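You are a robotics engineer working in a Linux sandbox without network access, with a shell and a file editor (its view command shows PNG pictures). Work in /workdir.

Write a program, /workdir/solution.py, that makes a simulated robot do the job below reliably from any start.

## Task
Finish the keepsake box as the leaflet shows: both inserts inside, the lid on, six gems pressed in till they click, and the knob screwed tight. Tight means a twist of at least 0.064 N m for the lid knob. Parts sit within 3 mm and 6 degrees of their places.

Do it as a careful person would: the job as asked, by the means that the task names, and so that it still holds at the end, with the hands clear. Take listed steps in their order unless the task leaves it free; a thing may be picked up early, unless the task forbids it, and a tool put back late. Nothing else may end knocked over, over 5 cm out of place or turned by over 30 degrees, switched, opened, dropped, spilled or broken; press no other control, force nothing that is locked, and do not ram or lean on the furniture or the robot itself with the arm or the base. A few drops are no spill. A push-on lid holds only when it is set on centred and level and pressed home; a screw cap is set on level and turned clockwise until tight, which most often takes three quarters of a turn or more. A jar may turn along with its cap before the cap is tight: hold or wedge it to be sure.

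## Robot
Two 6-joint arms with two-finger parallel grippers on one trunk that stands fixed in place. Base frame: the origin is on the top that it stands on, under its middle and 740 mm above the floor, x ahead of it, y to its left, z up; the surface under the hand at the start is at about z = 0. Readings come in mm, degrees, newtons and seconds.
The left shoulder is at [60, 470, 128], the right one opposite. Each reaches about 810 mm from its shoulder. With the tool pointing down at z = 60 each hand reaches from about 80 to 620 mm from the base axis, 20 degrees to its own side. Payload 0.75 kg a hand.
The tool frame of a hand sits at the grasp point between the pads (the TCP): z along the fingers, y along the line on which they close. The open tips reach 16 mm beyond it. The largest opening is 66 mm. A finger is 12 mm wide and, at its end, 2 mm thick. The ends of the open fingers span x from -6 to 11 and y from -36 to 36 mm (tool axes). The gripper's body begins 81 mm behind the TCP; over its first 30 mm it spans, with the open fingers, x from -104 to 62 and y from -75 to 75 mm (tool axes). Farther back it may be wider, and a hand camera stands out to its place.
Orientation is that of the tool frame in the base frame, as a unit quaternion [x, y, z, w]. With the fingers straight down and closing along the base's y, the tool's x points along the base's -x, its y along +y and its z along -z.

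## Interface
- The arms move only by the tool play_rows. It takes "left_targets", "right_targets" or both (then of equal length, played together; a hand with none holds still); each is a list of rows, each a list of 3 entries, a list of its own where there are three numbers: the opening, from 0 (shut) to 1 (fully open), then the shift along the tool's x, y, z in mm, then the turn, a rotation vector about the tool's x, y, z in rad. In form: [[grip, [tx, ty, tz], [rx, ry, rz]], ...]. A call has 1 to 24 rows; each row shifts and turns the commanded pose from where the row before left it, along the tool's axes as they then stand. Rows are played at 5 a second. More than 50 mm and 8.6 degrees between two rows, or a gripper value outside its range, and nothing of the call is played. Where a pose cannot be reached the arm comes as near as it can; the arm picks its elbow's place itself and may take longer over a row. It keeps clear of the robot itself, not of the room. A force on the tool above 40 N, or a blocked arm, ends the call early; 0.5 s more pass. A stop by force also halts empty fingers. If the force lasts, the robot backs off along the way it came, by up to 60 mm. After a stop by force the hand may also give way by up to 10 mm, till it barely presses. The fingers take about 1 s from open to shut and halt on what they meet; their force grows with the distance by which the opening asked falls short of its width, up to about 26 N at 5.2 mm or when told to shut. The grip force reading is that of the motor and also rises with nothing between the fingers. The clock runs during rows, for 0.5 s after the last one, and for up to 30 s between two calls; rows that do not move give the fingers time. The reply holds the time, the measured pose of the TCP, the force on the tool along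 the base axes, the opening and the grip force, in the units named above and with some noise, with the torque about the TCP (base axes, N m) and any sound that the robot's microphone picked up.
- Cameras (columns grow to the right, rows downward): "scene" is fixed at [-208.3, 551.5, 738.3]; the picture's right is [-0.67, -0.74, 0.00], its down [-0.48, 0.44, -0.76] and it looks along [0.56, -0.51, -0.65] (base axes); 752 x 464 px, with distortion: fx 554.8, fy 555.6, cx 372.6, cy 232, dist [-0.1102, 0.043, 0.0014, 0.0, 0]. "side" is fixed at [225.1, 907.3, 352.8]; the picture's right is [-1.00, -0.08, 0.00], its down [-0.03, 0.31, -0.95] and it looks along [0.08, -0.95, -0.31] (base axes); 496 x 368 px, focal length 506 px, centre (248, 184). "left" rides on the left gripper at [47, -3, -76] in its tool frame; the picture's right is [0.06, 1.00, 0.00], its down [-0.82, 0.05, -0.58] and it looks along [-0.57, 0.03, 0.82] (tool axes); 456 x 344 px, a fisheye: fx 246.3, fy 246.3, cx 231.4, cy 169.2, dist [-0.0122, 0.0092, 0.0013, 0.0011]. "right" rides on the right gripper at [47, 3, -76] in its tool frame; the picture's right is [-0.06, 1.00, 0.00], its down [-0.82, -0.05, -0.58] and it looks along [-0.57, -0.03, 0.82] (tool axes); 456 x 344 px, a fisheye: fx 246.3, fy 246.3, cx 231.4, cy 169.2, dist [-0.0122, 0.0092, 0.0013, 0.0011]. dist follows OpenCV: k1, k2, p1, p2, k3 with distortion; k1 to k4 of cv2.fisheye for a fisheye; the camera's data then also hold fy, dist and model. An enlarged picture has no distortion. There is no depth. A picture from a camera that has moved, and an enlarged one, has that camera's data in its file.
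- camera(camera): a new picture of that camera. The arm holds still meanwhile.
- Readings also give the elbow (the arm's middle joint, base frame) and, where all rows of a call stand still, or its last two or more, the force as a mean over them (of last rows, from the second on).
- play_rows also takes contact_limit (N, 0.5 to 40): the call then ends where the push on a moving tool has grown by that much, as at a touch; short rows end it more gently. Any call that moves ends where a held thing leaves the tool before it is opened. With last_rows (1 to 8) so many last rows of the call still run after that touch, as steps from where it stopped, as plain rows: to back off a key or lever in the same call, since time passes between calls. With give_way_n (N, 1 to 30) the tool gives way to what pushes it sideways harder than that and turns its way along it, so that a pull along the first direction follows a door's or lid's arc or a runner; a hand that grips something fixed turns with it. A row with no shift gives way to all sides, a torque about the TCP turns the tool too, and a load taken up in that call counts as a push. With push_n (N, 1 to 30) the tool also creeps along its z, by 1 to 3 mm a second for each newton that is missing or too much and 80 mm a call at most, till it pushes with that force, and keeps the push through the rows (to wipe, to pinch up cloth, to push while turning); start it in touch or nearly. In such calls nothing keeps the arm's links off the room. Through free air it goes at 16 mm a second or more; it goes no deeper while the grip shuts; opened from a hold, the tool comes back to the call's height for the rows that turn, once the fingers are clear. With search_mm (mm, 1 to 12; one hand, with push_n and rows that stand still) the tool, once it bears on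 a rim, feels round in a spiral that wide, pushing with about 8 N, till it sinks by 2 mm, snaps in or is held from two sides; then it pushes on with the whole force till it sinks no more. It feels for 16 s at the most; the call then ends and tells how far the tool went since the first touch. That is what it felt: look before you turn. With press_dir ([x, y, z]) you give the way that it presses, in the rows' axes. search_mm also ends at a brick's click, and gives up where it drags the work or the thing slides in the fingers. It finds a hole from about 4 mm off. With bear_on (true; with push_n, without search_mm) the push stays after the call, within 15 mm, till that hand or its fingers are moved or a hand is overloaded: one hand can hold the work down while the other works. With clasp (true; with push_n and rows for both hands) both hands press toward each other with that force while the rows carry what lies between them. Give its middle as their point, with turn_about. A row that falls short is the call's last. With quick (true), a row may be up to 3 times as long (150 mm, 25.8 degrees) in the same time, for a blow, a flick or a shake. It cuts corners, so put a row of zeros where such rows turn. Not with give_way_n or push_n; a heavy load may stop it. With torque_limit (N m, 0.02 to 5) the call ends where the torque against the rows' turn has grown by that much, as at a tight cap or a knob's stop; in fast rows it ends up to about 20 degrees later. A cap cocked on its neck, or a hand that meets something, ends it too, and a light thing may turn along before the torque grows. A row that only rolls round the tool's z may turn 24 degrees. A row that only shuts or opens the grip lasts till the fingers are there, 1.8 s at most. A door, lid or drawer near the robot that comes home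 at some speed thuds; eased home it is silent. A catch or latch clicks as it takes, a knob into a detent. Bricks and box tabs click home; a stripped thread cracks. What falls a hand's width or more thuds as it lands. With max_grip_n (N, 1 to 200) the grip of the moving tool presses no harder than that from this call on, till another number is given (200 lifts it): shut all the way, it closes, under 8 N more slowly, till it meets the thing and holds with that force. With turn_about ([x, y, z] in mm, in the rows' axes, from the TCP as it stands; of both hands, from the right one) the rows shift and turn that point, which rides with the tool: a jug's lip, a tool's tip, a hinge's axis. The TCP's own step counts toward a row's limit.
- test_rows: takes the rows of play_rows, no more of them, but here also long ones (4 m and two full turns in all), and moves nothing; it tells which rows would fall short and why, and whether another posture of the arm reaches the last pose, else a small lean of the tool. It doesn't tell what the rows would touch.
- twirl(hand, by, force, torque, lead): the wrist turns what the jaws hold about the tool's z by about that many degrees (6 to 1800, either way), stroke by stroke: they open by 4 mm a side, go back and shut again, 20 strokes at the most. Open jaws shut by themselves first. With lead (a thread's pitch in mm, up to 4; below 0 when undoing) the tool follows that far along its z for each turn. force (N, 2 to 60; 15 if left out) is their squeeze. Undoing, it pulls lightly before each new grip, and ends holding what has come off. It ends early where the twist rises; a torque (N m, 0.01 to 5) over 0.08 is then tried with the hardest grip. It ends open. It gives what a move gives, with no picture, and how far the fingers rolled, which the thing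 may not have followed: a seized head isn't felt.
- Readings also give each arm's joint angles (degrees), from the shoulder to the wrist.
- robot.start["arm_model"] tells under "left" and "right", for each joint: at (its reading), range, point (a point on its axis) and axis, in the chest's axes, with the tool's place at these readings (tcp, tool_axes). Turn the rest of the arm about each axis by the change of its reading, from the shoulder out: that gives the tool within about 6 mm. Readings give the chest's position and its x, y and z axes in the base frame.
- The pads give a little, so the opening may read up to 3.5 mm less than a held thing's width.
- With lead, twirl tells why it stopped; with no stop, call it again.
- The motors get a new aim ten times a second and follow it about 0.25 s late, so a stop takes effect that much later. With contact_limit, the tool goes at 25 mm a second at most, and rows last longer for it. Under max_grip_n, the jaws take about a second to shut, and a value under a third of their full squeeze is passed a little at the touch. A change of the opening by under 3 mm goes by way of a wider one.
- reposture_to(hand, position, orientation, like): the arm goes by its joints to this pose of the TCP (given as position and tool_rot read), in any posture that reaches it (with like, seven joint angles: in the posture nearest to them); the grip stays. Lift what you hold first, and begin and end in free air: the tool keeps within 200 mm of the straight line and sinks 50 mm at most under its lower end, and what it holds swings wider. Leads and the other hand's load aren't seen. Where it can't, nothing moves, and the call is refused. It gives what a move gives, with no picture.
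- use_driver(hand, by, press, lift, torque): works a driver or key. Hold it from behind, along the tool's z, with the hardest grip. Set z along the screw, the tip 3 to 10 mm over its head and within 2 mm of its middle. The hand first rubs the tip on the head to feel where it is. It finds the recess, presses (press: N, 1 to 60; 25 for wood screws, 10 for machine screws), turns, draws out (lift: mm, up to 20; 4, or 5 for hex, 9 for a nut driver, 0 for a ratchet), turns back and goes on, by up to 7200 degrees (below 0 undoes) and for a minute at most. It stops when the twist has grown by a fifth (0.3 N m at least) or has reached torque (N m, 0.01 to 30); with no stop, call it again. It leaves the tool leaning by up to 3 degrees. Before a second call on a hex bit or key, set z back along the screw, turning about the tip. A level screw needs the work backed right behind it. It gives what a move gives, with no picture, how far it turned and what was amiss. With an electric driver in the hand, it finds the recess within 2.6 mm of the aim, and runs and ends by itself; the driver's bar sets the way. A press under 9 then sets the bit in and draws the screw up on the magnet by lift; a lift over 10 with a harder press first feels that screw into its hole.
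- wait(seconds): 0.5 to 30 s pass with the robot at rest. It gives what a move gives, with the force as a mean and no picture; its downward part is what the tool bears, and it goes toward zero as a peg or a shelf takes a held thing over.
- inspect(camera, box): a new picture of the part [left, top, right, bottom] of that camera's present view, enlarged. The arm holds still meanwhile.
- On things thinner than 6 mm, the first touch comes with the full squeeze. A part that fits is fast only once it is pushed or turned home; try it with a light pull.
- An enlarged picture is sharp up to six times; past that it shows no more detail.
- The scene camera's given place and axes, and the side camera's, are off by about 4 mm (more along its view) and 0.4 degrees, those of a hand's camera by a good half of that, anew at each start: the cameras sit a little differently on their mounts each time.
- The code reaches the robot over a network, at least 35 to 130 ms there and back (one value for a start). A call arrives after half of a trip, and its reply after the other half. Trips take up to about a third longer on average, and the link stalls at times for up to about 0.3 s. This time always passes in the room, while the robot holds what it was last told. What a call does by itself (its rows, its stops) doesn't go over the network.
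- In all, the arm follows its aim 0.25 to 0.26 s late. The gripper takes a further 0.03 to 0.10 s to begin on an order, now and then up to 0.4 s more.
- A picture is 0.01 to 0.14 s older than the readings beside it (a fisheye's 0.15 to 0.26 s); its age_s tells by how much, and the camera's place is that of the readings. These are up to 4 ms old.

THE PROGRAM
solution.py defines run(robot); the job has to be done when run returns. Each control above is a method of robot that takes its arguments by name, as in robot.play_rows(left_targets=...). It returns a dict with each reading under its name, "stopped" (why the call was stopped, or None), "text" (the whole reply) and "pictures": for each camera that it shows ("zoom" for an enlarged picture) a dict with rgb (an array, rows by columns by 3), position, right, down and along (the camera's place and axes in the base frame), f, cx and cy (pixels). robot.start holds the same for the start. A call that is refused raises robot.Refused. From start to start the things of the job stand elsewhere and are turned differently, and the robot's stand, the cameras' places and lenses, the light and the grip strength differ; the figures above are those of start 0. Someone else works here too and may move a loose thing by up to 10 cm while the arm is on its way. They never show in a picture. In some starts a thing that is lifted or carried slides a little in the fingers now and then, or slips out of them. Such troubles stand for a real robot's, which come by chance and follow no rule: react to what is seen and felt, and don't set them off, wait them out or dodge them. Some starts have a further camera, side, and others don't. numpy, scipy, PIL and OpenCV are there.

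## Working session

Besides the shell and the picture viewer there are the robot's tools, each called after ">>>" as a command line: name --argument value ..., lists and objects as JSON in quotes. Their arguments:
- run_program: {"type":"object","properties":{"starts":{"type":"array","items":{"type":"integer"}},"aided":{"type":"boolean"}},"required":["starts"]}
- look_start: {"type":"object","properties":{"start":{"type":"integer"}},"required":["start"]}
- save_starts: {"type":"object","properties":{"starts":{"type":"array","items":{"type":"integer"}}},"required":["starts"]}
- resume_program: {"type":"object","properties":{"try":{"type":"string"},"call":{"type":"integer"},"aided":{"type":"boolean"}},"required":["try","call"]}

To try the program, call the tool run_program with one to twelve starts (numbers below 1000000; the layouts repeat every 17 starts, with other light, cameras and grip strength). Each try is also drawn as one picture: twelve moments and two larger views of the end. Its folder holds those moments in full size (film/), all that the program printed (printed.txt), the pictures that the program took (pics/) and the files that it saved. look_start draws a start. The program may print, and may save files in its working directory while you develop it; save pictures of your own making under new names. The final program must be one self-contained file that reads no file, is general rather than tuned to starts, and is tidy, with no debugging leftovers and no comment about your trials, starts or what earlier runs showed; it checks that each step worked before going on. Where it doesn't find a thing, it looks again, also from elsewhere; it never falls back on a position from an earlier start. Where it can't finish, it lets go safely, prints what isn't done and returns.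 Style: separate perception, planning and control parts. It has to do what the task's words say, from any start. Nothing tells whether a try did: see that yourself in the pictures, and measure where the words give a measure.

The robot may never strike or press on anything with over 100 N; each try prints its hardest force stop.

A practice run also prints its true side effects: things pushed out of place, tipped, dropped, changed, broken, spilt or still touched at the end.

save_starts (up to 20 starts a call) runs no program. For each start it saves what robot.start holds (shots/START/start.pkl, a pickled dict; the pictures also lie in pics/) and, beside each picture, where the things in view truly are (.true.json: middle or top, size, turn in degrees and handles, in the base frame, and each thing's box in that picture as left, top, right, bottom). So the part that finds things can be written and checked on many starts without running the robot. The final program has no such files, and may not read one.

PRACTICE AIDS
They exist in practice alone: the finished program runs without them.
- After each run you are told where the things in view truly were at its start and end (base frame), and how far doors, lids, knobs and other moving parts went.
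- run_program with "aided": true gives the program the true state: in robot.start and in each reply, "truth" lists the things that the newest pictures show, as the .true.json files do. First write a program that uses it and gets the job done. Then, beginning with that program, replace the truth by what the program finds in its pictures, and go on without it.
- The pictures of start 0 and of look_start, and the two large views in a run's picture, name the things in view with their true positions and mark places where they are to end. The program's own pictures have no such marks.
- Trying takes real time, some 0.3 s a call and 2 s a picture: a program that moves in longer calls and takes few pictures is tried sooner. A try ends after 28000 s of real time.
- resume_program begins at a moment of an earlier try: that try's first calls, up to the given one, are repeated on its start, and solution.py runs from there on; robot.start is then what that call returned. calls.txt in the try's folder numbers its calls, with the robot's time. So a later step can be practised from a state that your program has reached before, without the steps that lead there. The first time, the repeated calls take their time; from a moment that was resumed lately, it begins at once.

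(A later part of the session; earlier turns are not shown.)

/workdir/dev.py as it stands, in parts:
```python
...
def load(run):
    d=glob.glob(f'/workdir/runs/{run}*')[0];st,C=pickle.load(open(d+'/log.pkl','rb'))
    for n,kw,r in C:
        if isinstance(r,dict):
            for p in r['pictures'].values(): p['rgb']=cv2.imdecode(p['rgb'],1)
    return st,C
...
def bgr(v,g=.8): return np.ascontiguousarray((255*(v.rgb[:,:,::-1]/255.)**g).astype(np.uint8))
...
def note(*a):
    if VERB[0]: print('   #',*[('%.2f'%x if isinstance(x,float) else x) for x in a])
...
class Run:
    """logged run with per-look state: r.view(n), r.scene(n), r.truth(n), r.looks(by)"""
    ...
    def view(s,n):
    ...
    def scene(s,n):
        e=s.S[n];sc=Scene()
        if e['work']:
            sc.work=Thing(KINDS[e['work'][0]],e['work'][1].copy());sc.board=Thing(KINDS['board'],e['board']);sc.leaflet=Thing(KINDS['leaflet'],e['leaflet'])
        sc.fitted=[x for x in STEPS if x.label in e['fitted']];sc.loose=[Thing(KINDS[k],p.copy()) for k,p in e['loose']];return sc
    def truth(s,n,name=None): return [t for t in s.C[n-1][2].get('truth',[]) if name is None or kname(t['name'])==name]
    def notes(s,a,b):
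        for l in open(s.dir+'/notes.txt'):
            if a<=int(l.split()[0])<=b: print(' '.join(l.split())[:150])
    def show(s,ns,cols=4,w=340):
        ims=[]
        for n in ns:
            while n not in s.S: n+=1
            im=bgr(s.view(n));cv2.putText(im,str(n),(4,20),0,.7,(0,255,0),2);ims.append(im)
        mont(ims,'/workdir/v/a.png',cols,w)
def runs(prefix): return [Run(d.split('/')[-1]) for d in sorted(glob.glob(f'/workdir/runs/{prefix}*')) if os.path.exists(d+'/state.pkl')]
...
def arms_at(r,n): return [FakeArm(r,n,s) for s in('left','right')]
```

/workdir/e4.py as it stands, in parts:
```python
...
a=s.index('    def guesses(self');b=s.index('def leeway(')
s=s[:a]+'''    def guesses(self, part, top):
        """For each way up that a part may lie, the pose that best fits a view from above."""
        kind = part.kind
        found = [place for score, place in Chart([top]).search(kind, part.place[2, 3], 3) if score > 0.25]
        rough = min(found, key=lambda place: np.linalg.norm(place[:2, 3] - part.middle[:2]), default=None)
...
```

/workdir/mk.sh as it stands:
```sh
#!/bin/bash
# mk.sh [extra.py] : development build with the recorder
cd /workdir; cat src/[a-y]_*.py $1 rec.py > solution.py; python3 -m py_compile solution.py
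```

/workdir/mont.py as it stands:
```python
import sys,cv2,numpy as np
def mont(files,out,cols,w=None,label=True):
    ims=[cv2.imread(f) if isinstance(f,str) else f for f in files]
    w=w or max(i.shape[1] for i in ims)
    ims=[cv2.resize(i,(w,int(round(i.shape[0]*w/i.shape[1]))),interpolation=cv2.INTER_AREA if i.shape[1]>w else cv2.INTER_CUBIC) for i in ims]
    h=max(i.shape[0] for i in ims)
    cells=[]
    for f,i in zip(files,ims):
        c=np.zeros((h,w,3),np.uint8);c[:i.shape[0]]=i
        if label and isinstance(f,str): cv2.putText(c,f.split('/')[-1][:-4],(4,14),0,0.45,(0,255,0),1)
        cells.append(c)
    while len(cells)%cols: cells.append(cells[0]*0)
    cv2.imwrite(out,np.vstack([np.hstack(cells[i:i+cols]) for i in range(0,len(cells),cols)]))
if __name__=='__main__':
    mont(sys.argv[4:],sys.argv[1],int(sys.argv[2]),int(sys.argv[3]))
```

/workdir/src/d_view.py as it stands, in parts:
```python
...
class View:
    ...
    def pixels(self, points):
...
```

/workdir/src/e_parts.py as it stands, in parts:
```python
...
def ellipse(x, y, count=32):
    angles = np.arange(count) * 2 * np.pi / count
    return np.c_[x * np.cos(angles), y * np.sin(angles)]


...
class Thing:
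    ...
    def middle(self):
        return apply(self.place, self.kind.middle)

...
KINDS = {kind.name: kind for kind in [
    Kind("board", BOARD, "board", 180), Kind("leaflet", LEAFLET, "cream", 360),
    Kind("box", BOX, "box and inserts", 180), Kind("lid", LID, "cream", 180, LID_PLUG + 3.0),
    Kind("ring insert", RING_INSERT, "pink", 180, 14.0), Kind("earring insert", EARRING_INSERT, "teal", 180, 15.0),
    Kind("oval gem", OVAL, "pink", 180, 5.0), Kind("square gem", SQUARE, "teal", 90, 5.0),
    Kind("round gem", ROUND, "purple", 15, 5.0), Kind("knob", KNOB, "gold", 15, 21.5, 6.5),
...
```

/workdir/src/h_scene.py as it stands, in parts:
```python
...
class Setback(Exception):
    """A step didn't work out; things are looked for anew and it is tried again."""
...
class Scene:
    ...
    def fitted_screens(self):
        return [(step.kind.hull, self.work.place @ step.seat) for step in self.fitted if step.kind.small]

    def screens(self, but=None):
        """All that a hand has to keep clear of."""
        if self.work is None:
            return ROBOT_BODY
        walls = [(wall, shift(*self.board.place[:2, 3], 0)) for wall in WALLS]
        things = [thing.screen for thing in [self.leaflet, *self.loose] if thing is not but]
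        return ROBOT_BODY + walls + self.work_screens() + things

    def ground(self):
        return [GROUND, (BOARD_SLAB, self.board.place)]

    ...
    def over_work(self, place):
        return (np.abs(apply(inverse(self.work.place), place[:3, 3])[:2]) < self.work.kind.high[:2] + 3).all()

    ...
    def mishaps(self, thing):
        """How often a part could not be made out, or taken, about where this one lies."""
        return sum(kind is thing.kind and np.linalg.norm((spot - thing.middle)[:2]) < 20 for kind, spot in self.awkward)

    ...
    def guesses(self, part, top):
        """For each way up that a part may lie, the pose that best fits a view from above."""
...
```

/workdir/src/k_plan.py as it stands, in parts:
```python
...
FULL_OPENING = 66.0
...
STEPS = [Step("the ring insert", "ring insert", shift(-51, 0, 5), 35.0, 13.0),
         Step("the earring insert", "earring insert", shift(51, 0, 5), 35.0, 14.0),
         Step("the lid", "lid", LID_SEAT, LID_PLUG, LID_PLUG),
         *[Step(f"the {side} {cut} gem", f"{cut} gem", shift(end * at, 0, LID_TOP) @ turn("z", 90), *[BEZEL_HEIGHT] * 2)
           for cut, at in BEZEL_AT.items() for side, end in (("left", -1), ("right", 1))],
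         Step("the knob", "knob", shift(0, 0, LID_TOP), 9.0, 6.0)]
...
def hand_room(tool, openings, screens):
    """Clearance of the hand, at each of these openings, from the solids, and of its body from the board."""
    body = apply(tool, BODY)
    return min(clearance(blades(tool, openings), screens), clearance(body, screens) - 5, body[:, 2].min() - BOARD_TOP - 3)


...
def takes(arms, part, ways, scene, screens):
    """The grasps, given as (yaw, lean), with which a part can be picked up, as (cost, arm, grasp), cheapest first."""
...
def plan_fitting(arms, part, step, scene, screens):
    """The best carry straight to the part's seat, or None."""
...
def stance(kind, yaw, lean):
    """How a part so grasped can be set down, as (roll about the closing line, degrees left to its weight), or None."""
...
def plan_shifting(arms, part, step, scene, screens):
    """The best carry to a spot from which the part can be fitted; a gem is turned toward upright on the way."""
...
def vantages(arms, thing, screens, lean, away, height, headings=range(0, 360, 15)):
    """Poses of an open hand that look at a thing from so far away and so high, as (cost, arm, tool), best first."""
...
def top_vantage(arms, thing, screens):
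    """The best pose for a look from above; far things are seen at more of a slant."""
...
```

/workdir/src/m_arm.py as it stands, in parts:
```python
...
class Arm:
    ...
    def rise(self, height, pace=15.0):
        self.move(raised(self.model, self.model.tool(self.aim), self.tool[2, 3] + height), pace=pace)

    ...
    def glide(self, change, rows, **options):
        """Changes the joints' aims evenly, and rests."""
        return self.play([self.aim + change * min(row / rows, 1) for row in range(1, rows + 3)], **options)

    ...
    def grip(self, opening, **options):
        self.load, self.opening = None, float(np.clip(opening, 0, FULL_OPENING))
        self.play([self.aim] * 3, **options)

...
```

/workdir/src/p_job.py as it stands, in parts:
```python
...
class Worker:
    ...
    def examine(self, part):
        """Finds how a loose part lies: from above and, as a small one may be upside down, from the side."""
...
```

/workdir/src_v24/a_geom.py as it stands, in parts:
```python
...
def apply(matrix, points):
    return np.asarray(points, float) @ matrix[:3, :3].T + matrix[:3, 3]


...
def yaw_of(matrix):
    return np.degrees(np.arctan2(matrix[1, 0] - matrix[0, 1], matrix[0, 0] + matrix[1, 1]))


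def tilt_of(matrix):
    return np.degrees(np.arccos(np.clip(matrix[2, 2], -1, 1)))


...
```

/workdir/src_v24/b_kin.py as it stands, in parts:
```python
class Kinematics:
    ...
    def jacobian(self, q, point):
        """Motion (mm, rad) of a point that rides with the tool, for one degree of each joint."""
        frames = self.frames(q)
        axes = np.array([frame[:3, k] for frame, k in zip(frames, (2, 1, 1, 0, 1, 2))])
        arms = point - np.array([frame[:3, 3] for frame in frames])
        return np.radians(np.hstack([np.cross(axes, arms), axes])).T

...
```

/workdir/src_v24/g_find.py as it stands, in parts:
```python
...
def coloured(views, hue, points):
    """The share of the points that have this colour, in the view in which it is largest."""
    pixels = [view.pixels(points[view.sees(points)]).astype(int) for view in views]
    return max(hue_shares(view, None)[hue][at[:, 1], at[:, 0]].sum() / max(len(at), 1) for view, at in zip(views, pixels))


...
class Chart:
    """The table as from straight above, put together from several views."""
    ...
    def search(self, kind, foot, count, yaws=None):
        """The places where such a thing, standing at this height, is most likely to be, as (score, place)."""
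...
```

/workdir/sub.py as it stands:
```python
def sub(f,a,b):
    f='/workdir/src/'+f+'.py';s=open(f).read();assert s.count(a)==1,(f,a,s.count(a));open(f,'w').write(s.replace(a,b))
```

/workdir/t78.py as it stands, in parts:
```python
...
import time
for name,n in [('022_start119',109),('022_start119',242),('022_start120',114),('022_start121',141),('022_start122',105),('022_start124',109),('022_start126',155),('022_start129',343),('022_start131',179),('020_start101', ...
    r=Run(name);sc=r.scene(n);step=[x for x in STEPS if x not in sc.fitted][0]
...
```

```bash
cd /workdir; export OMP_NUM_THREADS=1; cat > t93.py <<'EOF'
from dev import *
r=Run('025_start149')
r.notes(330,470)
EOF
python3 t93.py | grep -v poised | head -120; sed -n 58,85p src/k_plan.py
```

```text
334 examine oval gem left [0.86 0.86 0.37] [ 0.33 179.53 82.78]
337 side left [1.71 1.4 0.72]
337 lies [404.62 133.24 14.42] 0.33 -1.36
337 PLAN the left oval gem left 0 0 True 3.48 [314.24 118.58 58.2 ] 0.64
341 fit oval gem 0.78 0.51 126 [ 2.1 1.01 -0. 0.29 0.01 0.85]
343 fit oval gem 0.73 0.52 252 [ 0.42 -0.16 -0. 0.02 0.12 -0.33]
345 lowered [ 1.07 -0.55 0.14 0.05 -0.62 0.55]
346 gripped 14.40 16.00
348 fit oval gem 0.69 0.49 81 [ 1.15 -0.07 -0.03 0.06 0.63 -0.28]
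348 hold [ 0.14 0.49 0.1 -0.01 1.24 0.84] 14.40
350 fit oval gem 0.81 0.60 52 [-0.14 0.04 -0. -0.02 1.6 -0.56]
350 hold [ 0.29 0.53 0.1 -0.03 2.84 1.4 ] 14.40
350 fit lid 0.90 0.88 426 [ 0.88 0.55 1.06 0.24 0.09 -0.27]
352 fit oval gem 0.93 0.81 50 [-0.17 -0.01 -0.01 -0.08 1.82 0.02]
352 hold [ 0.46 0.54 0.1 -0.01 4.66 1.32] 14.40
352 fit lid 0.89 0.86 378 [ 0.08 -0.05 0.19 -0.08 -0.25 -0.1 ]
355 entry [-0.32 1.36 -1.7 0.11 2.01 0.31]
359 down [ 1.57 0.45 -0.57 0.45 2.01 0.33]
365 tie [0.84 0.9 ] [-0.93 -0.04 1.41] [0.47 0.12 1.17]
365 seated oval gem [0.45 0.39 0.34 0.41 0.34 0.38 0.44 0.42] 9.668231e-09
365 SEATED? the left oval gem False [315.0, 124.0, 66.0] 16 -114.00
365 SETBACK the left oval gem the oval gem isn't in its seat
389 work 0.74 0.64 [314.23 82.8 42.53] -89.20
389 found square gem 0.97 [ 126. -190. 4.]
389 found square gem 0.95 [ 368. -174. 4.]
389 found oval gem 0.95 [314. 122. 57.]
389 found round gem 0.87 [ 442. -166. 4.]
389 found oval gem 0.86 [ 420. -132. 4.]
389 found spare red gem 0.86 [ 214. -180. 4.]
389 found round gem 0.83 [204. -58. 4.]
389 found knob 0.92 [ 304. -336. 4.]
389 found spare yellow gem 0.53 [ 270. -126. 4.]
395 tie [0.85 0.9 ] [0.72 0.41 1.36] [2.08 0.18 1.41]
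395 seated oval gem [0.46 0.41 0.21 0.43 0.35 0.35 0.5 0.35] 1.4659847e-07
395 SEATED? the left oval gem False [315.0, 124.0, 66.0] 16 -114.00
397 examine oval gem left [0.86 0.86 0.57] [ 0.02 163.6 91.42]
400 side left [1.35 1.44 0.92]
404 side left [1.65 2.05 1.35]
404 lies [314.8 122. 65.17] 163.60 -152.41
404 SETBACK the left oval gem no hand can take the oval gem where it lies
427 work 0.77 0.66 [313.9 83.5 42.55] -89.25
427 found square gem 0.96 [ 368. -174. 4.]
427 found square gem 0.94 [ 128. -186. 4.]
427 found oval gem 0.83 [ 420. -132. 4.]
427 found round gem 0.83 [204. -60. 4.]
427 found round gem 0.83 [ 444. -166. 4.]
427 found spare red gem 0.82 [ 214. -182. 4.]
427 found knob 0.86 [ 304. -334. 4.]
427 found oval gem 0.94 [314. 122. 57.]
427 found spare yellow gem 0.52 [ 268. -126. 4.]
432 tie [0.85 0.9 ] [ 0.88 -0.53 1.4 ] [ 2.56 -0.43 1.16]
432 seated oval gem [0.48 0.38 0.48 0.42 0.36 0.35 0.41 0.36] 1.7297806e-07
432 SEATED? the left oval gem False [315.0, 124.0, 66.0] 16 -114.00
436 examine oval gem right [0.73 0.81 0.32] [ 0.03 179.93 89.58]
439 side right [1.5 1.36 0.74]
444 side left [2.35 1.99 1.1 ]
444 lies [ 421.75 -131.71 14.42] 0.03 24.16
444 PLAN the left oval gem right 0 -3 False 7.53 [223.63 49.99 8. ] 0.00
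448 fit oval gem 0.77 0.52 125 [-0.06 -0.14 -0. 0.1 0.05 2.45]
451 fit oval gem 0.72 0.48 248 [ 0.12 -0.05 -0. -0.11 -0.03 0.53]
453 lowered [ 1.17 0.4 -0.89 0.2 -0.16 -0.54]
454 gripped 14.40 16.00
456 fit oval gem 0.59 0.42 81 [ 0.15 -0.15 0. -0.15 0.85 -0.91]
456 hold [ 1.2 -0.09 -0.97 -0.15 1.07 0.36] 14.40
462 set down [ 2.2 0.1 0.78 -0.21 -1.14 0.12]
466 examine oval gem right [0.78 0.8 0.34] [ 0.14 179.87 89.65]
470 side right [1.66 1.37 0.62]
470 lies [226.47 49.88 14.42] 0.14 -0.01
470 PLAN the left oval gem left 0 0 True 3.52 [314.52 119.08 58.3 ] 0.65
def hand_room(tool, openings, screens):
    """Clearance of the hand, at each of these openings, from the solids, and of its body from the board."""
    body = apply(tool, BODY)
    return min(clearance(blades(tool, openings), screens), clearance(body, screens) - 5, body[:, 2].min() - BOARD_TOP - 3)


def strain(arm, tool):
    """How awkward a pose is for an arm, or None if it can't work there."""
    model = arm.model
    q, span = model.solve(tool), np.linalg.norm(model.wrist(tool))
    if q is None or span > LONGEST_SPAN or model.room(q) < 8 or abs(q[3]) > 100 or q[4] < 20:
        return None
    if span < 300 and np.linalg.norm(apply(tool, BODY) - model.shoulder, axis=1).min() < SHOULDER_ROOM:
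        return None
    if any(np.abs(q - barred).max() < 8 for barred in arm.barred):
        return None
    elbow = max(60 - q[2], 3 * (48 - q[2]), 2 * (q[2] - 140), 0)
    return elbow / 10 + max(25 - model.room(q), 0) / 10 + max(30 - q[4], 0) / 5 + abs(q[5]) / 400


def fitters(arms, seat):
    """The arms that reach a seat with ease, or else the nearer one."""
    reaches = [np.linalg.norm((seat[:3, 3] - arm.model.shoulder)[:2]) for arm in arms]
    return [arm for arm, reach in zip(arms, reaches) if reach <= max(EASY_REACH, min(reaches))]


class Grasp:
    """A pose of the tool in a part's frame: turned about the part's axis, then leaning about the closing line."""
```

```bash
cd /workdir; cat src/e_parts.py | sed -n 95,273p
```

```text
                if level != z:
                    seen &= inside(other, (eye + (rim - eye) * (level - eye[2]) / (z - eye[2]))[:, :2])
            points.append(rim[seen])
            directions.append(along[seen])
        return super().contours(eye, spacing) + [(np.vstack(points), np.vstack(directions), -np.array(GOLD))]


class Group:
    """Shapes that belong together; each may hide the outline of the others."""

    def __init__(self, base, fittings, spacing):
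        self.base, self.fittings, self.spacing = base, fittings, spacing
        self.solids = [solid for shape in [base] + fittings for solid in shape.solids]
        self.vertices = np.vstack([solid.vertices for solid in self.solids])
        self.tops = [top for shape in [base] + fittings for top in shape.tops]

    def contours(self, eye, spacing):
        result = []
        for shape in [self.base] + self.fittings:
            for points, directions, colour in shape.contours(eye, max(spacing, shape.spacing)):
                free = np.ones(len(points), bool)
                for other in self.fittings:
                    if other is not shape:
                        free &= ~other.solids[0].crossed(eye, points, grow=0.5, beyond=True)
                result.append((points[free], directions[free], colour))
        return result


def dome(x, y):
    """A gem with an upright elliptic wall and a rounded crown."""
    crown = [(ellipse(x * np.cos(t), y * np.cos(t)), 8.8 + 4.1 * np.sin(t)) for t in np.radians([0, 20, 40, 60, 80])]
    return stack((ellipse(x - 0.5, y - 0.5), 0), (ellipse(x, y), 0.5), *crown)


class SquareGem(Shape):
    """Seen along its axis, its walls mirror what is round them, and the end that faces the eye stands out."""

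    def __init__(self, colour):
        foot, shoulder, table = (octagon(7.8, 1.9), 0), (octagon(7.8, 1.9), 8.8), (octagon(4.9, 1.4), 13)
        super().__init__([stack(foot, shoulder, table)], colour)
        self.ends = stack(foot, (foot[0], 0.1)), stack(shoulder, table)

    def contours(self, eye, spacing):
        end = [(*self.ends[int(eye[2] > 0)].outline(eye, spacing), self.colour)]
        return super().contours(eye, spacing) + end * int(abs(unit(eye)[2]) > 0.75)


def lid_shape():
    top, foot, bevel = LID_TOP, LID_PLUG, 0.5
    full, small = rectangle((-105, 105), (-29, 29)), rectangle((bevel - 105, 105 - bevel), (bevel - 29, 29 - bevel))
    slab = Shape([stack((small, foot), (full, foot + bevel), (full, top - bevel), (small, top))], CREAM, 2.5)
    bores = {"oval": lambda d: ellipse(8.55 + d, 14.1 + d), "square": lambda d: octagon(8.37 + d, 2.35 + 0.586 * d),
             "round": lambda d: ellipse(8 + d, 8 + d)}
    return Group(slab, [Bezel(bore, np.array([end * BEZEL_AT[cut], 0]), top, BEZEL_HEIGHT, 1.8, 1.2)
                        for cut, bore in bores.items() for end in (-1, 1)], 1.0)


def ring_insert_shape():
    levels = [(0, 0, 0), (0, 0, 10), (0.85, 1, 20), (4.4, 4.4, 24)]
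    return Shape([stack(*[(rectangle((x - 48, 48 - x), (y - 23, 23 - y)), z) for x, y, z in levels])], PINK, 1.5)


def knob_shape():
    def lathed(*profile):
        return stack(*[(ellipse(r, r), z) for r, z in profile])
    return Shape([lathed((7.7, 0), (6.2, 11.6)), lathed((6.8, 11.6), (11.6, 18), (11.6, 25), (8.8, 29))], GOLD)


def finger(*levels):
    """The finger on the +y side of a shut hand, from its half widths, and y, at heights above its tip."""
    return Solid(apply(TIPS, [(x * side, y, -back) for side in (-1, 1) for x, y, back in levels]))


class Fingertips(Shape):
    """The ends of both fingers at an opening, in the tool frame."""

    def __init__(self, width):
        end = finger((5.2, 0, 0), (5.2, 1.3, 0), (15.2, 3, 30), (12.8, 11.4, 30)).vertices + [0, width / 2, 0]
        super().__init__([Solid(end * [1, side, 1]) for side in (-1, 1)], DARK)

    def contours(self, eye, spacing):
        return [(points[points[:, 2] > -5], along[points[:, 2] > -5], colour)
                for points, along, colour in super().contours(eye, spacing)]


TIPS = shift(3, 0, 16)
FINGER = finger((5.2, 0, 0), (5.2, 1.6, 0), (15.2, 1.5, 30), (13.2, 11.4, 30), (29, 4, 72), (25, 27, 72))
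LID_PLUG, LID_TOP, BEZEL_HEIGHT = 6.0, 14.7, 3.75
BEZEL_AT = {"oval": 36.2, "square": 62.3, "round": 87.4}
BOARD = Shape([block((-355, 355), (-145, 145), (-0.1, 0))], MAUVE, 6.0)
BOARD_TOP, BOARD_HALF = 8.0, np.array([360.0, 150.0])
BOARD_SLAB = block((-360, 360), (-150, 150), (-BOARD_TOP, 0))
BOX = Tray((210, 58, 40), 5.0, BROWN, [((-2, 2), 30)])
LID = lid_shape()
RING_INSERT = ring_insert_shape()
EARRING_INSERT = Tray((96, 46, 22), 2.8, TEAL, [((-17, -15), 20), ((15, 17), 20)])
OVAL = Shape([dome(13.5, 8)], PINK)
SQUARE = SquareGem(TEAL)
ROUND = Shape([dome(7.3, 7.3)], PURPLE)
KNOB = knob_shape()
LEAFLET = Shape([stack((rectangle((-210, 210), (0, 195)), 0), (rectangle((-210, 210), (139, 145)), 265))], CREAM)


def fingers(tool, width):
    return [(FINGER, tool @ TIPS @ turn("z", angle) @ shift(0, width / 2, 0) @ inverse(TIPS)) for angle in (0, 180)]


class Kind:
    """A sort of thing. period: the turn that leaves it alike.

    It is held at the height pinch above its foot, with the fingertips reaching so far beyond that.
    A fit of its outline with less support than least, or than least_clear in a clear view, is taken for something else.
    """

    LEAST = {"lid": (0.52, 0.52), "earring insert": (0.4, 0.6)}

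    def __init__(self, name, shape, hue, period, pinch=0.0, beyond=0.0):
        self.name, self.shape, self.hue, self.period, self.pinch, self.beyond = name, shape, hue, period, pinch, beyond
        underside = shape.vertices[shape.vertices[:, 2] < shape.vertices[:, 2].min() + 0.01]
        self.hull = Solid(np.vstack([shape.vertices, underside * [1, 1, 0]]))
        self.low, self.high = self.hull.vertices.min(axis=0), self.hull.vertices.max(axis=0)
        self.size, self.middle = self.high - self.low, (self.low + self.high) / 2
        self.small = bool(self.size[0] < 40)
        self.least, self.least_clear = self.LEAST.get(name, (0.22, 0.35) if self.small else (0.4, 0.4))

    def rim(self, place):
        """Points all round the thing, low down."""
        corners = np.array(rectangle((self.low[0], self.high[0]), (self.low[1], self.high[1])))
        return apply(place, along_polygon(np.c_[corners, np.full(4, 5.0)], corners, 6.0)[0])

    def radii(self, ways):
        """How far it is from the middle to the surface in each of these directions."""
        rates = np.maximum(ways @ self.hull.planes[:, :3].T, 1e-9)
        return (-(self.hull.planes @ np.r_[self.middle, 1]) / rates).min(axis=1)

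    @cached_property
    def skin(self):
        """Points on the thing's surface, taken from its middle: of a large one, on its underside and low on its sides."""
        if self.small:
            ways = unit(np.random.default_rng(0).normal(size=(300, 3)))
            return np.vstack([ways * self.radii(ways)[:, None], self.hull.vertices - self.middle])
        layers = [(5.5, 0), (2.5, LID_PLUG), (0, LID_PLUG)] if self.name == "lid" else [(0, 0), (0, 7), (0, 14)]
        grids = [np.meshgrid(*[np.linspace(-half, half, int(half / 1.6)) for half in self.high[:2] - inset], z)
                 for inset, z in layers]
        return np.vstack([np.stack(grid, -1).reshape(-1, 3) for grid in grids]) - self.middle

    def turns(self):
        return [turn("z", angle) for angle in range(0, 360, self.period)]

    def laid(self, attitude, spot):
        """The pose in this attitude with the middle over a spot, and the lowest point as high as that spot."""
        lowest = apply(attitude, self.hull.vertices)[:, 2].min()
        return shift(*(spot - np.r_[apply(attitude, self.middle)[:2], lowest])) @ attitude


class Thing:
    def __init__(self, kind, place):
        self.kind, self.shape, self.place = kind, kind.shape, place

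    @property
    def points(self):
        return apply(self.place, self.kind.hull.vertices)

    @property
    def middle(self):
        return apply(self.place, self.kind.middle)

    @property
    def screen(self):
        return self.kind.hull, self.place


KINDS = {kind.name: kind for kind in [
    Kind("board", BOARD, "board", 180), Kind("leaflet", LEAFLET, "cream", 360),
    Kind("box", BOX, "box and inserts", 180), Kind("lid", LID, "cream", 180, LID_PLUG + 3.0),
    Kind("ring insert", RING_INSERT, "pink", 180, 14.0), Kind("earring insert", EARRING_INSERT, "teal", 180, 15.0),
    Kind("oval gem", OVAL, "pink", 180, 5.0), Kind("square gem", SQUARE, "teal", 90, 5.0),
    Kind("round gem", ROUND, "purple", 15, 5.0), Kind("knob", KNOB, "gold", 15, 21.5, 6.5),
    Kind("spare yellow gem", OVAL, "yellow", 180), Kind("spare red gem", SQUARE, "red", 90)]}
```

```bash
cd /workdir; export OMP_NUM_THREADS=1; cat > t94.py <<'EOF'
from dev import *
r=Run('025_start149')
sc=r.scene(397);arms=arms_at(r,404)
part=min([p for p in sc.loose if p.kind.name=='oval gem'],key=lambda p:np.linalg.norm(p.middle[:2]-[314,122]))
print(part.place)
fits=sc.guesses(part,r.view(397))
step=STEPS[3]
for f in fits:
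    part.place=f.place;print('fit',f.support,tilt_of(f.place),part.middle)
    scr=sc.screens(part)
    kind=part.kind
    yaws = range(0, 360, min(kind.period, 90))
    ways = [(yaw, lean) for yaw in yaws for lean in range(-177, 180, 6)]
    ways=[w for w in ways if stance(kind,*w)]
    found=takes(arms,part,ways,sc,scr)
    print(len(found),[(round(c,1),a.side,g.yaw,g.lean) for c,a,g in found[:5]])
    p=plan_fitting(arms,part,step,sc,scr) or plan_shifting(arms,part,step,sc,scr)
    print(p and (p.final,p.cost,p.grasp.yaw,p.grasp.lean))
print([ (t['name'],t.get('middle'),t.get('turn')) for t in r.truth(397,'oval gem')+r.truth(397,'pink oval gem')])
r.show([350,352,362,365,397,400,404,404])
EOF
rm -f v/a.png; python3 t94.py; sed -n 85,88p src/k_plan.py
```

```text
[[ -0.91  -0.41   0.   314.  ]
 [  0.41  -0.91   0.   122.  ]
 [  0.     0.     1.    56.7 ]
 [  0.     0.     0.     1.  ]]
fit 0.8647017501045691 0.024016863646836466 [314.79 120.94  68.23]
187 [(np.float64(6.3), 'left', 180, 3), (np.float64(6.4), 'left', 180, -3), (np.float64(6.7), 'left', 0, 3), (np.float64(6.9), 'left', 0, -3), (np.float64(7.3), 'left', 180, 9)]
(True, np.float64(6.053726257637466), 180, 0)
fit 0.8562829315842053 163.60295858226021 [314.8  122.    65.17]
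0 []
None
fit 0.5714870096543008 91.41632592442413 [316.65 121.76  66.94]
0 []
None
[('oval gem', None, None), ('oval gem', None, None)]
    """A pose of the tool in a part's frame: turned about the part's axis, then leaning about the closing line."""

    def __init__(self, kind, yaw, lean, gap=7.0, higher=0.0, along=0.0):
        self.yaw, self.lean = yaw, lean
```

View /workdir/v/a.png

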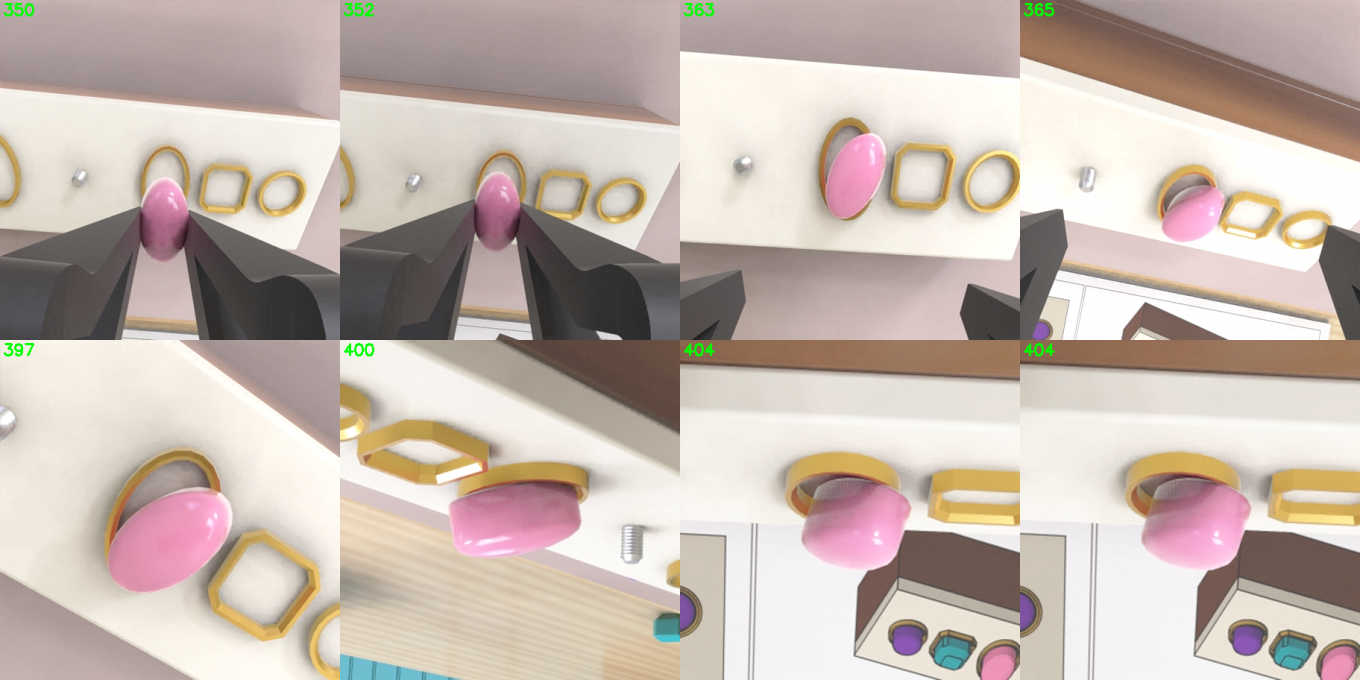

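```bash
cd /workdir; cat > t95.py <<'EOF'
import glob,re,collections,numpy as np
S=collections.defaultdict(list);P=collections.Counter();D=collections.defaultdict(list)
for f in sorted(glob.glob('runs/02[1-5]*/notes.txt')):
    cur=None
    for l in open(f):
        m=re.match(r'\s*(\d+) .*examine (.*?) (left|right) \[(.*?)\]',l) or re.match(r'\s*(\d+) examine (.*?) (left|right) \[(.*?)\]',l)
        if m: S[m.group(2)].append((max(map(float,m.group(4).split())),f.split('/')[1],m.group(1)))
        m=re.search(r'PLAN the (left|right) (\w+) gem .* True',l)
        if m: cur=m.group(2);P[cur,'set']+=1
        if 'tip press' in l: P[cur,'press']+=1
for k,v in S.items():
    v.sort();print(k,len(v),[(a,b[:3]+b[9:],c) for a,b,c in v[:7]],np.median([a for a,_,_ in v]))
print(P)
EOF
python3 t95.py; sed -n 88,92p src/k_plan.py
```

```text
ring insert 62 [(0.41, '023122', '75'), (0.41, '023124', '200'), (0.42, '023122', '200'), (0.44, '023122', '137'), (0.45, '023122', '231'), (0.48, '023124', '136'), (0.53, '023120', '27')] 0.72
earring insert 88 [(0.24, '022124', '109'), (0.27, '022124', '138'), (0.27, '022124', '226'), (0.27, '022124', '255'), (0.28, '022124', '167'), (0.29, '022124', '197'), (0.48, '022120', '265')] 0.84
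lid 73 [(0.47, '023126', '295'), (0.51, '023126', '355'), (0.51, '023126', '386'), (0.54, '023126', '415'), (0.55, '023126', '324'), (0.8, '022126', '111'), (0.8, '023129', '156')] 0.92
oval gem 138 [(0.2, '025149', '647'), (0.22, '025149', '571'), (0.23, '022129', '508'), (0.37, '025149', '602'), (0.44, '025149', '521'), (0.45, '022129', '435'), (0.52, '024137', '161')] 0.8
square gem 107 [(0.51, '023131', '414'), (0.54, '021111', '397'), (0.54, '021111', '422'), (0.54, '024145', '480'), (0.62, '024145', '508'), (0.62, '025149', '807'), (0.63, '024141', '296')] 0.86
round gem 95 [(0.57, '024144', '344'), (0.58, '021105', '440'), (0.58, '021108', '417'), (0.58, '024138', '376'), (0.59, '021105', '490'), (0.59, '021106', '385'), (0.59, '021108', '378')] 0.62
knob 69 [(0.31, '024143', '493'), (0.4, '024143', '523'), (0.4, '024143', '593'), (0.51, '021110', '729'), (0.52, '022131', '800'), (0.52, '024143', '657'), (0.53, '025146', '582')] 0.59
Counter({('oval', 'set'): 75, ('square', 'set'): 69, ('round', 'set'): 68, ('round', 'press'): 47, ('square', 'press'): 45, ('oval', 'press'): 39})
        self.yaw, self.lean = yaw, lean
        self.width = np.ptp(kind.shape.vertices @ turn("z", yaw)[:3, 1])
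        self.opening = min(self.width + 2 * gap, FULL_OPENING)
        deeper = kind.beyond or np.interp(abs(lean), (0, 24, 40, 50), (0, -0.5, -0.5, 2))
        tips = shift(0, 0, TIPS[2, 3]) if kind.name == "knob" else TIPS
```

```bash
cd /workdir; export OMP_NUM_THREADS=1; cat > t96.py <<'EOF'
from dev import *
ims=[]
for name,n in (('022_start129',435),('022_start129',508),('024_start137',161),('023_start131',414),('025_start149',521),('021_start111',397)):
    r=Run(name)
    while n not in r.S: n-=1
    im=bgr(r.view(n));cv2.putText(im,name[4:]+' '+str(n),(4,20),0,.7,(0,255,0),2);ims.append(im)
mont(ims,'v/a.png',6,230)
EOF
rm -f v/a.png; python3 t96.py; cat t37.py
```

```text
from dev import *
from types import SimpleNamespace as NS
import time
def truths(s):
    seen={}
    for f in glob.glob(f'shots/{s}/pics/*.true.json'):
        d=json.load(open(f));d=d if isinstance(d,list) else d.get('things',d)
        for t in d: seen[(t['name'],tuple(t.get('centre',[0])))]=t
    return list(seen.values())
def scene_of(s):
    T=truths(s);sc=Scene();g=lambda n:[t for t in T if kname(t['name'])==n]
    tp=lambda t:shift(*t['centre'][:2],t['foot_top_z'][0])@turn('z',t['yaw'])
    sc.board=Thing(KINDS['board'],shift(0,0,8)@tp(g('board')[0]));sc.work=Thing(KINDS['box'],tp(g('box')[0]));sc.leaflet=Thing(KINDS['leaflet'],tp(g('leaflet')[0])@shift(0,-96,0))
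    for n in STOCK:
        for t in g(n):
            k=KINDS[n];roll={180:180,90:90}.get(t['tilt'],0);A=turn('z',t['yaw']+(90 if k.shape is OVAL else 0))@turn('x',roll)
            L=sc.lies(k,A,np.array(t['centre'],float));P=min(L,key=lambda p:abs(tilt_of(p)-t['tilt'])+abs(apply(p,k.middle)[2]-t['centre'][2])/10)
            sc.loose.append(Thing(k,P))
    return sc
if __name__=='__main__':
  for s in map(int,sys.argv[1:]):
    st=start(s);sc=scene_of(s);arms=[]
    for side in('left','right'):
        m=Kinematics(st,side);arms.append(NS(model=m,side=side,q=m.from_readings(st[side+'_joint angles']),parked=False,barred=[]))
    out=[];t0=time.time();worst=0
    for step in STEPS:
        c=[t for t in sc.loose if t.kind is step.kind];o=step.kind.name[:3]+':'
        if not c: out.append(o+'unseen')
        else:
          part=min(c,key=lambda t:np.linalg.norm((t.place-sc.work.place@step.seat)[:2,3]))
          for n in range(5):
            scr=sc.screens(part);t1=time.time()
            try: top_vantage(arms,part,scr)
            except Setback: o+='[notop]'
            if part.kind.small and not side_vantage(arms,part,scr,[]): o+='[noside]'
            p=plan_fitting(arms,part,step,sc,scr) or plan_shifting(arms,part,step,sc,scr);worst=max(worst,time.time()-t1)
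            if not p: o+='FAIL%s t%d'%(part.place[:2,3].round(),tilt_of(part.place));break
            o+=p.arm.side[0].upper()+('%d'%p.grasp.lean if p.grasp.lean else '')+('g' if p.grasp.opening-p.grasp.width<7.9+0.2 and part.kind.name!='lid' else '')+('(%.0f)'%p.cost if p.cost>8 else '')+' '
            if p.final: break
            R=p.place;ax=R[:3,2];tl=tilt_of(R);part.place=part.kind.laid(nudged(pose(R[:3,:3]),np.r_[0,0,0,unit(np.cross(UP,ax))*np.radians(round(tl/90)*90-tl)]),np.r_[apply(R,part.kind.middle)[:2],8])
          sc.loose.remove(part);out.append(o)
        sc.fitted.append(step)
        if step.kind.name=='lid': sc.work=Thing(step.kind,sc.work.place@step.seat)
    print(s,'|'.join(out),'%.0fs worst %.0f'%(time.time()-t0,worst),flush=True)
```

View /workdir/v/a.png

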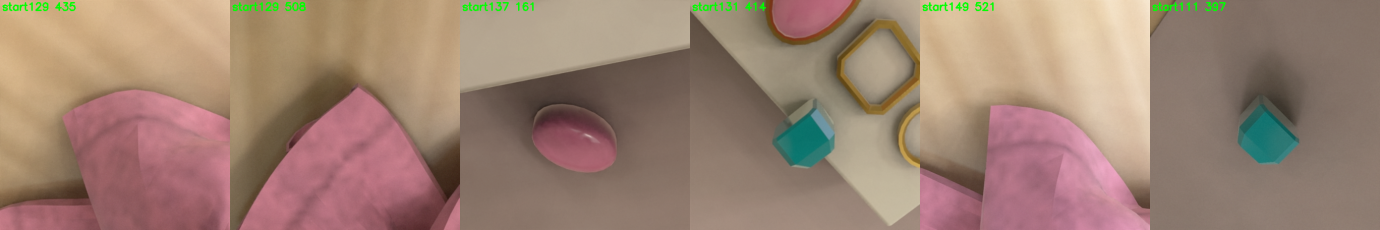

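```bash
cd /workdir; export OMP_NUM_THREADS=1; sed -n 1,50p src/g_find.py; cat > t97.py <<'EOF'
from dev import *
import re,collections
R=collections.defaultdict(list)
for r in runs('02[1-5]'):
    for l in open(r.dir+'/notes.txt'):
        m=re.match(r'\s*(\d+) .*?examine (\w+ gem|knob) (left|right) \[(.*?)\]',l)
        if not m: continue
        n=int(m.group(1));k=KINDS[m.group(2)];sup=max(map(float,m.group(4).split()))
        if n not in r.S or (sup>0.6 and hash((r.name,n))%5): continue
        v=r.view(n);P=[p for kk,p in r.S[n]['loose'] if kk==k.name]
        if not P: continue
        p=min(P,key=lambda p:np.linalg.norm(v.pixels(apply(p,k.middle)[None])[0]-v.size/2))
        found=[pl for sc,pl in Chart([v]).search(k,p[2,3],3) if sc>.25]
        if not found: continue
        rough=min(found,key=lambda q:np.linalg.norm(q[:2,3]-p[:2,3]))
        ring=apply(rough,np.c_[ellipse(24,24,48),np.full(48,6.)])
        R[k.name].append((round(float(coloured([v],k.hue,ring)),2),sup,r.name[:3]+r.name[9:],n))
for k,v in R.items(): print(k,len(v),sorted(v)[::-1][:9])
EOF
time python3 t97.py
```

```text
# ======================================================================================
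# Perception: searching the table for things by their colour and footprint
# ======================================================================================

# Colours as log(red / green), log(blue / green) and log brightness, less those of the board
PALETTE = {"board": (0, 0, 0), "wood": (0.01, -0.22, -0.05), "cream": (-0.08, -0.04, 0.3), "brown": (0.16, -0.15, -1.0),
           "grey": (-0.14, 0.1, -1.1), "pink": (0.42, 0.26, 0), "purple": (0.3, 0.66, -0.3), "teal": (-0.75, 0.06, -0.6),
           "gold": (0.1, -0.62, -0.15), "yellow": (0.02, -1.0, 0), "red": (0.92, 0.13, -0.57)}
BOARD_COLOUR = np.array([0.14, -0.1, 4.96])
COLOUR_SPREAD = np.array([0.08, 0.08, 0.35])


def hue_shares(view, board):
    """For each pixel, how much it looks like each colour of the palette. The board sets the white balance."""
    level = np.log(view.rgb + 12.0)
    colours = np.dstack([level[..., 0] - level[..., 1], level[..., 2] - level[..., 1], level.mean(axis=2)])
    reference = BOARD_COLOUR
    if board is not None:
        spots = apply(board.place, np.mgrid[-340:341:20, -130:131:20, 0:1].reshape(3, -1).T)
        columns, rows = view.pixels(spots[view.sees(spots)]).astype(int).T
        if len(rows) > 60:
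            reference = np.clip(np.median(colours[rows, columns], axis=0), *(reference + [[-1.5], [1.5]] * COLOUR_SPREAD))
    colours = ((colours - reference) / COLOUR_SPREAD).astype(np.float32)
    centres = (np.array(list(PALETTE.values())) / COLOUR_SPREAD).astype(np.float32)
    fits = colours @ centres.T - (centres ** 2).sum(axis=1) / 2
    shares = np.exp(fits - fits.max(axis=2, keepdims=True))
    shares = dict(zip(PALETTE, np.moveaxis(shares / shares.sum(axis=2, keepdims=True), 2, 0).copy()))
    shares["clutter"] = 1 - shares["board"] - shares["wood"] - shares["cream"]
    shares["box and inserts"] = shares["brown"] + shares["pink"] + shares["teal"]
    return shares


def coloured(views, hue, points):
    """The share of the points that have this colour, in the view in which it is largest."""
    pixels = [view.pixels(points[view.sees(points)]).astype(int) for view in views]
    return max(hue_shares(view, None)[hue][at[:, 1], at[:, 0]].sum() / max(len(at), 1) for view, at in zip(views, pixels))


def unscreened(view, screens):
    """A picture that is 1 where none of the screens shows, and 0 where one does."""
    columns, rows = np.meshgrid(*[np.arange(0, size, 4) + 1.5 for size in view.size])
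    ends = view.eye + view.rays(np.c_[columns.ravel(), rows.ravel()])
    free = np.ones(len(ends), np.float32)
    for (solid, place), grow in [(screen, 1.5) for screen in view.screens] + [(screen, 5.0) for screen in screens]:
        back = inverse(place)
        free[solid.crossed(apply(back, view.eye), apply(back, ends), grow, beyond=True)] = 0
    return cv2.resize(free.reshape(columns.shape), tuple(view.size.tolist()))

square gem 21 [(0.0, 0.96, '025152', 411), (0.0, 0.95, '024144', 254), (0.0, 0.94, '025146', 397), (0.0, 0.94, '021104', 259), (0.0, 0.93, '021110', 489), (0.0, 0.89, '021108', 280), (0.0, 0.88, '021111', 480), (0.0, 0.87, '021111', 288), (0.0, 0.87, '021108', 253)]
round gem 44 [(0.0, 0.97, '024141', 453), (0.0, 0.94, '025150', 432), (0.0, 0.94, '021104', 412), (0.0, 0.86, '025167', 400), (0.0, 0.76, '021108', 466), (0.0, 0.74, '022131', 682), (0.0, 0.7, '023121', 667), (0.0, 0.66, '023131', 630), (0.0, 0.63, '025164', 382)]
knob 49 [(0.1, 0.52, '024143', 657), (0.06, 0.4, '024143', 523), (0.06, 0.31, '024143', 493), (0.05, 0.4, '024143', 593), (0.02, 0.59, '023131', 751), (0.0, 0.68, '021117', 487), (0.0, 0.65, '024136', 504), (0.0, 0.63, '025153', 461), (0.0, 0.6, '025167', 551)]
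oval gem 30 [(0.37, 0.23, '022129', 508), (0.37, 0.22, '025149', 571), (0.37, 0.2, '025149', 647), (0.33, 0.45, '022129', 435), (0.33, 0.44, '025149', 521), (0.33, 0.37, '025149', 602), (0.0, 0.92, '025167', 144), (0.0, 0.89, '024136', 254), (0.0, 0.89, '021105', 153)]
real	0m29.790s
user	0m24.877s
sys	0m4.853s
```

```bash
cd /workdir; export OMP_NUM_THREADS=1; cp -r src src_v25; cat > e.py <<'EOF'
from sub import sub
# A
sub('m_arm','''    def look(self, points=None):''','''    def let_go(self, opening):
        """Opens the fingers and rises; at first by the shoulder alone, which doesn't make the hand stray sideways."""
        self.grip(opening)
        self.glide(self.SHOULDER * 20 / self.model.jacobian(self.q, self.tool[:3, 3])[2, 1], 3)
        self.rise(30)

    def look(self, points=None):''')
sub('p_job','''        arm.grip(arm.width + 8)
        arm.rise(40)
''','''        arm.let_go(arm.load.grasp.width + RELEASE_GAP)
''')
sub('k_plan','''FULL_OPENING = 66.0
''','''FULL_OPENING, RELEASE_GAP = 66.0, 12.0
''')
sub('k_plan','''                room = hand_room(tool, (grasp.width, grasp.width + 5), [scene.leaflet.screen] + scene.fitted_screens())
''','''                openings = grasp.width, min(grasp.width + RELEASE_GAP, FULL_OPENING)
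                room = hand_room(tool, openings, [scene.leaflet.screen] + scene.fitted_screens())
''')
# B
sub('p_job','''        part = min(parts, key=lambda part: (scene.mishaps(part), np.linalg.norm((part.place - goal)[:2, 3])))
''','''        distances = {part: np.linalg.norm((part.place - goal)[:2, 3]) for part in parts}
        in_the_way = [part for part in parts if step.gem and distances[part] < 16]
        part = min(in_the_way or parts, key=lambda part: (scene.mishaps(part), distances[part]))
''')
sub('p_job','''            self.examine(part)
            situation = self.arms, part, step, scene, scene.screens(part)
            plan = plan_fitting(*situation) or plan_shifting(*situation)
''','''            upright = self.examine(part)
            situation = self.arms, part, step, scene, scene.screens(part)
            plan = plan_fitting(*situation) or plan_shifting(*situation)
            if plan is None and part.kind.small and scene.over_work(part.place):
                part.place = upright
                plan = plan_shifting(*situation)
''')
sub('p_job','''        """Finds how a loose part lies: from above and, as a small one may be upside down, from the side."""
        screens = self.scene.screens(part) + self.scene.ground()[1:]
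        arm, tool = top_vantage(self.arms, part, screens)
''','''        """Finds how a loose part lies: from above and, as a small one may be upside down, from the side.

        Returns the pose that fits best if the part is taken to be upright.
        """
        screens = self.scene.screens(part) + self.scene.ground()[1:]
        arm, tool = top_vantage(self.arms, part, screens, self.scene.mishaps(part) - 1)
''')
sub('p_job','''        note("lies", part.middle, tilt_of(part.place), yaw_of(part.place))
''','''        note("lies", part.middle, tilt_of(part.place), yaw_of(part.place))
        return fits[0].place
''')
# C
sub('h_scene','''        yaws = [yaw_of(rough)] if kind.period == 180 else range(0, kind.period, 30)
''','''        if kind.name != "knob" and coloured([top], kind.hue, apply(rough, np.c_[ellipse(24, 24, 48), [6] * 48])) > 0.22:
            raise Setback(f"what was taken for the {kind.name} is part of something larger")
        yaws = [yaw_of(rough)] if kind.period == 180 else range(0, kind.period, 30)
''')
# D
sub('k_plan','''def top_vantage(arms, thing, screens):
    """The best pose for a look from above; far things are seen at more of a slant."""
    height = 125 + thing.kind.size[0] / 2
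    for lean, away in ((0, 0.3), (-15, 0.6), (-30, 1.0)):
        for _, arm, tool in vantages(arms, thing, screens, lean, away * height, height)[:1]:
            return arm, tool
''','''def top_vantage(arms, thing, screens, failures=0):
    """A pose for a look from above: the best, and after failures another. Far things are seen at more of a slant."""
    height = 125 + thing.kind.size[0] / 2
    for lean, away in ((0, 0.3), (-15, 0.6), (-30, 1.0)):
        found = vantages(arms, thing, screens, lean, away * height, height)
        if found:
            return found[4 * (failures % 3) % len(found)][1:]
''')
EOF
python3 e.py; (python3 t37.py 0 1 2 3 4 5 6 7 8 > o1.txt 2>&1 &) ; python3 t37.py 9 10 11 12 13 14 15 16 > o2.txt 2>&1; sleep 20; cat o1.txt o2.txt
```

```text
0 rin:L(8) |ear:R(9) |lid:L(12) |ova:L |ova:R27(13) L |squ:R-3 L |squ:R |rou:L |rou:R |kno:R3(10) L  9s worst 4
1 rin:L(8) |ear:R-12(10) |lid:L(12) |ova:Lg(17) |ova:R-9(10) L |squ:L |squ:R-3 L |rou:L |rou:R |kno:L  5s worst 1
2 rin:L(10) |ear:L(8) |lid:L(12) |ova:L |ova:R-3 L |squ:R-3 L |squ:R |rou:L |rou:R |kno:L  5s worst 1
3 rin:L(8) |ear:R(9) |lid:L(12) |ova:L |ova:R-3 L |squ:L |squ:R |rou:R3 L |rou:R |kno:R3(9) L  12s worst 4
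4 rin:L(8) |ear:R(9) |lid:L(12) |ova:L |ova:R-3 L |squ:L |squ:R |rou:R3 L |rou:R |kno:R3(9) L  11s worst 4
5 rin:L(8) |ear:R(10) |lid:L-12(14) |ova:R-3 L |ova:R |squ:R-27(13) L |squ:R |rou:R-3 L |rou:R |kno:R  7s worst 3
6 rin:L(8) |ear:R(8) |lid:L(12) |ova:L-105(25) L-57(15) L |ova:R |squ:R-3 L |squ:R |rou:R-3 L |rou:R |kno:L  11s worst 5
7 rin:L24(12) |ear:R12(12) |lid:L(12) |ova:L |ova:L |squ:L |squ:R |rou:L |rou:R |kno:R3(9) L  6s worst 4
8 rin:L(8) |ear:L(8) |lid:L(13) |ova:R-3 L |ova:R-3 L |squ:L |squ:R |rou:R-3 L |rou:R-147(29) R-51(13) R |kno:R-3(9) L  17s worst 4
9 rin:L(8) |ear:R(8) |lid:L-12(14) |ova:R-3 L |ova:R33(9) R |squ:R-3 L |squ:R-147(30) R-57(14) R |rou:R9 L |rou:R |kno:R  12s worst 4
10 rin:L(8) |ear:L12(10) |lid:L(12) |ova:R-3 L |ova:R-3 L |squ:R3(8) L |squ:R |rou:L |rou:R |kno:R3(10) L  10s worst 4
11 rin:L-12(10) |ear:R(8) |lid:L-24(15) |ova:R |ova:R-141(31) R-57(17) R |squ:R(8) |squ:R |rou:R-3 L |rou:R |kno:R  9s worst 5
12 rin:L(10) |ear:R-12(11) |lid:L(12) |ova:L |ova:R-3 L |squ:L(9) |squ:R |rou:L |rou:R |kno:R3(9) L  7s worst 4
13 rin:L(8) |ear:R-12(9) |lid:L(12) |ova:L |ova:R3(9) L |squ:R-3 L |squ:R-141(29) R45(14) R |rou:L |rou:R |kno:R3(10) L  10s worst 4
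14 rin:L(8) |ear:R-12(10) |lid:L(12) |ova:R3(8) L |ova:R-3 L |squ:R-3 L |squ:R |rou:L-147(31) L51(15) L |rou:R |kno:R3(9) L  16s worst 5
15 rin:L(8) |ear:R-12(10) |lid:L(12) |ova:L |ova:R15(11) L |squ:L |squ:L |rou:L |rou:R |kno:L  3s worst 1
16 rin:L(8) |ear:R-12(10) |lid:L(14) |ova:L-15(10) L |ova:R-21(12) L |squ:L-15(10) L |squ:L |rou:R-3 L |rou:R |kno:R-9(16) L  14s worst 4
```

```bash
cd /workdir; ./mk.sh; python3 undef.py solution.py | head
```

```text
unused local y in block
unused local z in block
unused local views in best_fit
unused local shape in best_fit
unused local guess in best_fit
unused local spread in best_fit
unused local screens in best_fit
unused local axes in best_fit
unused local levels in finger
unused local end in __init__
```

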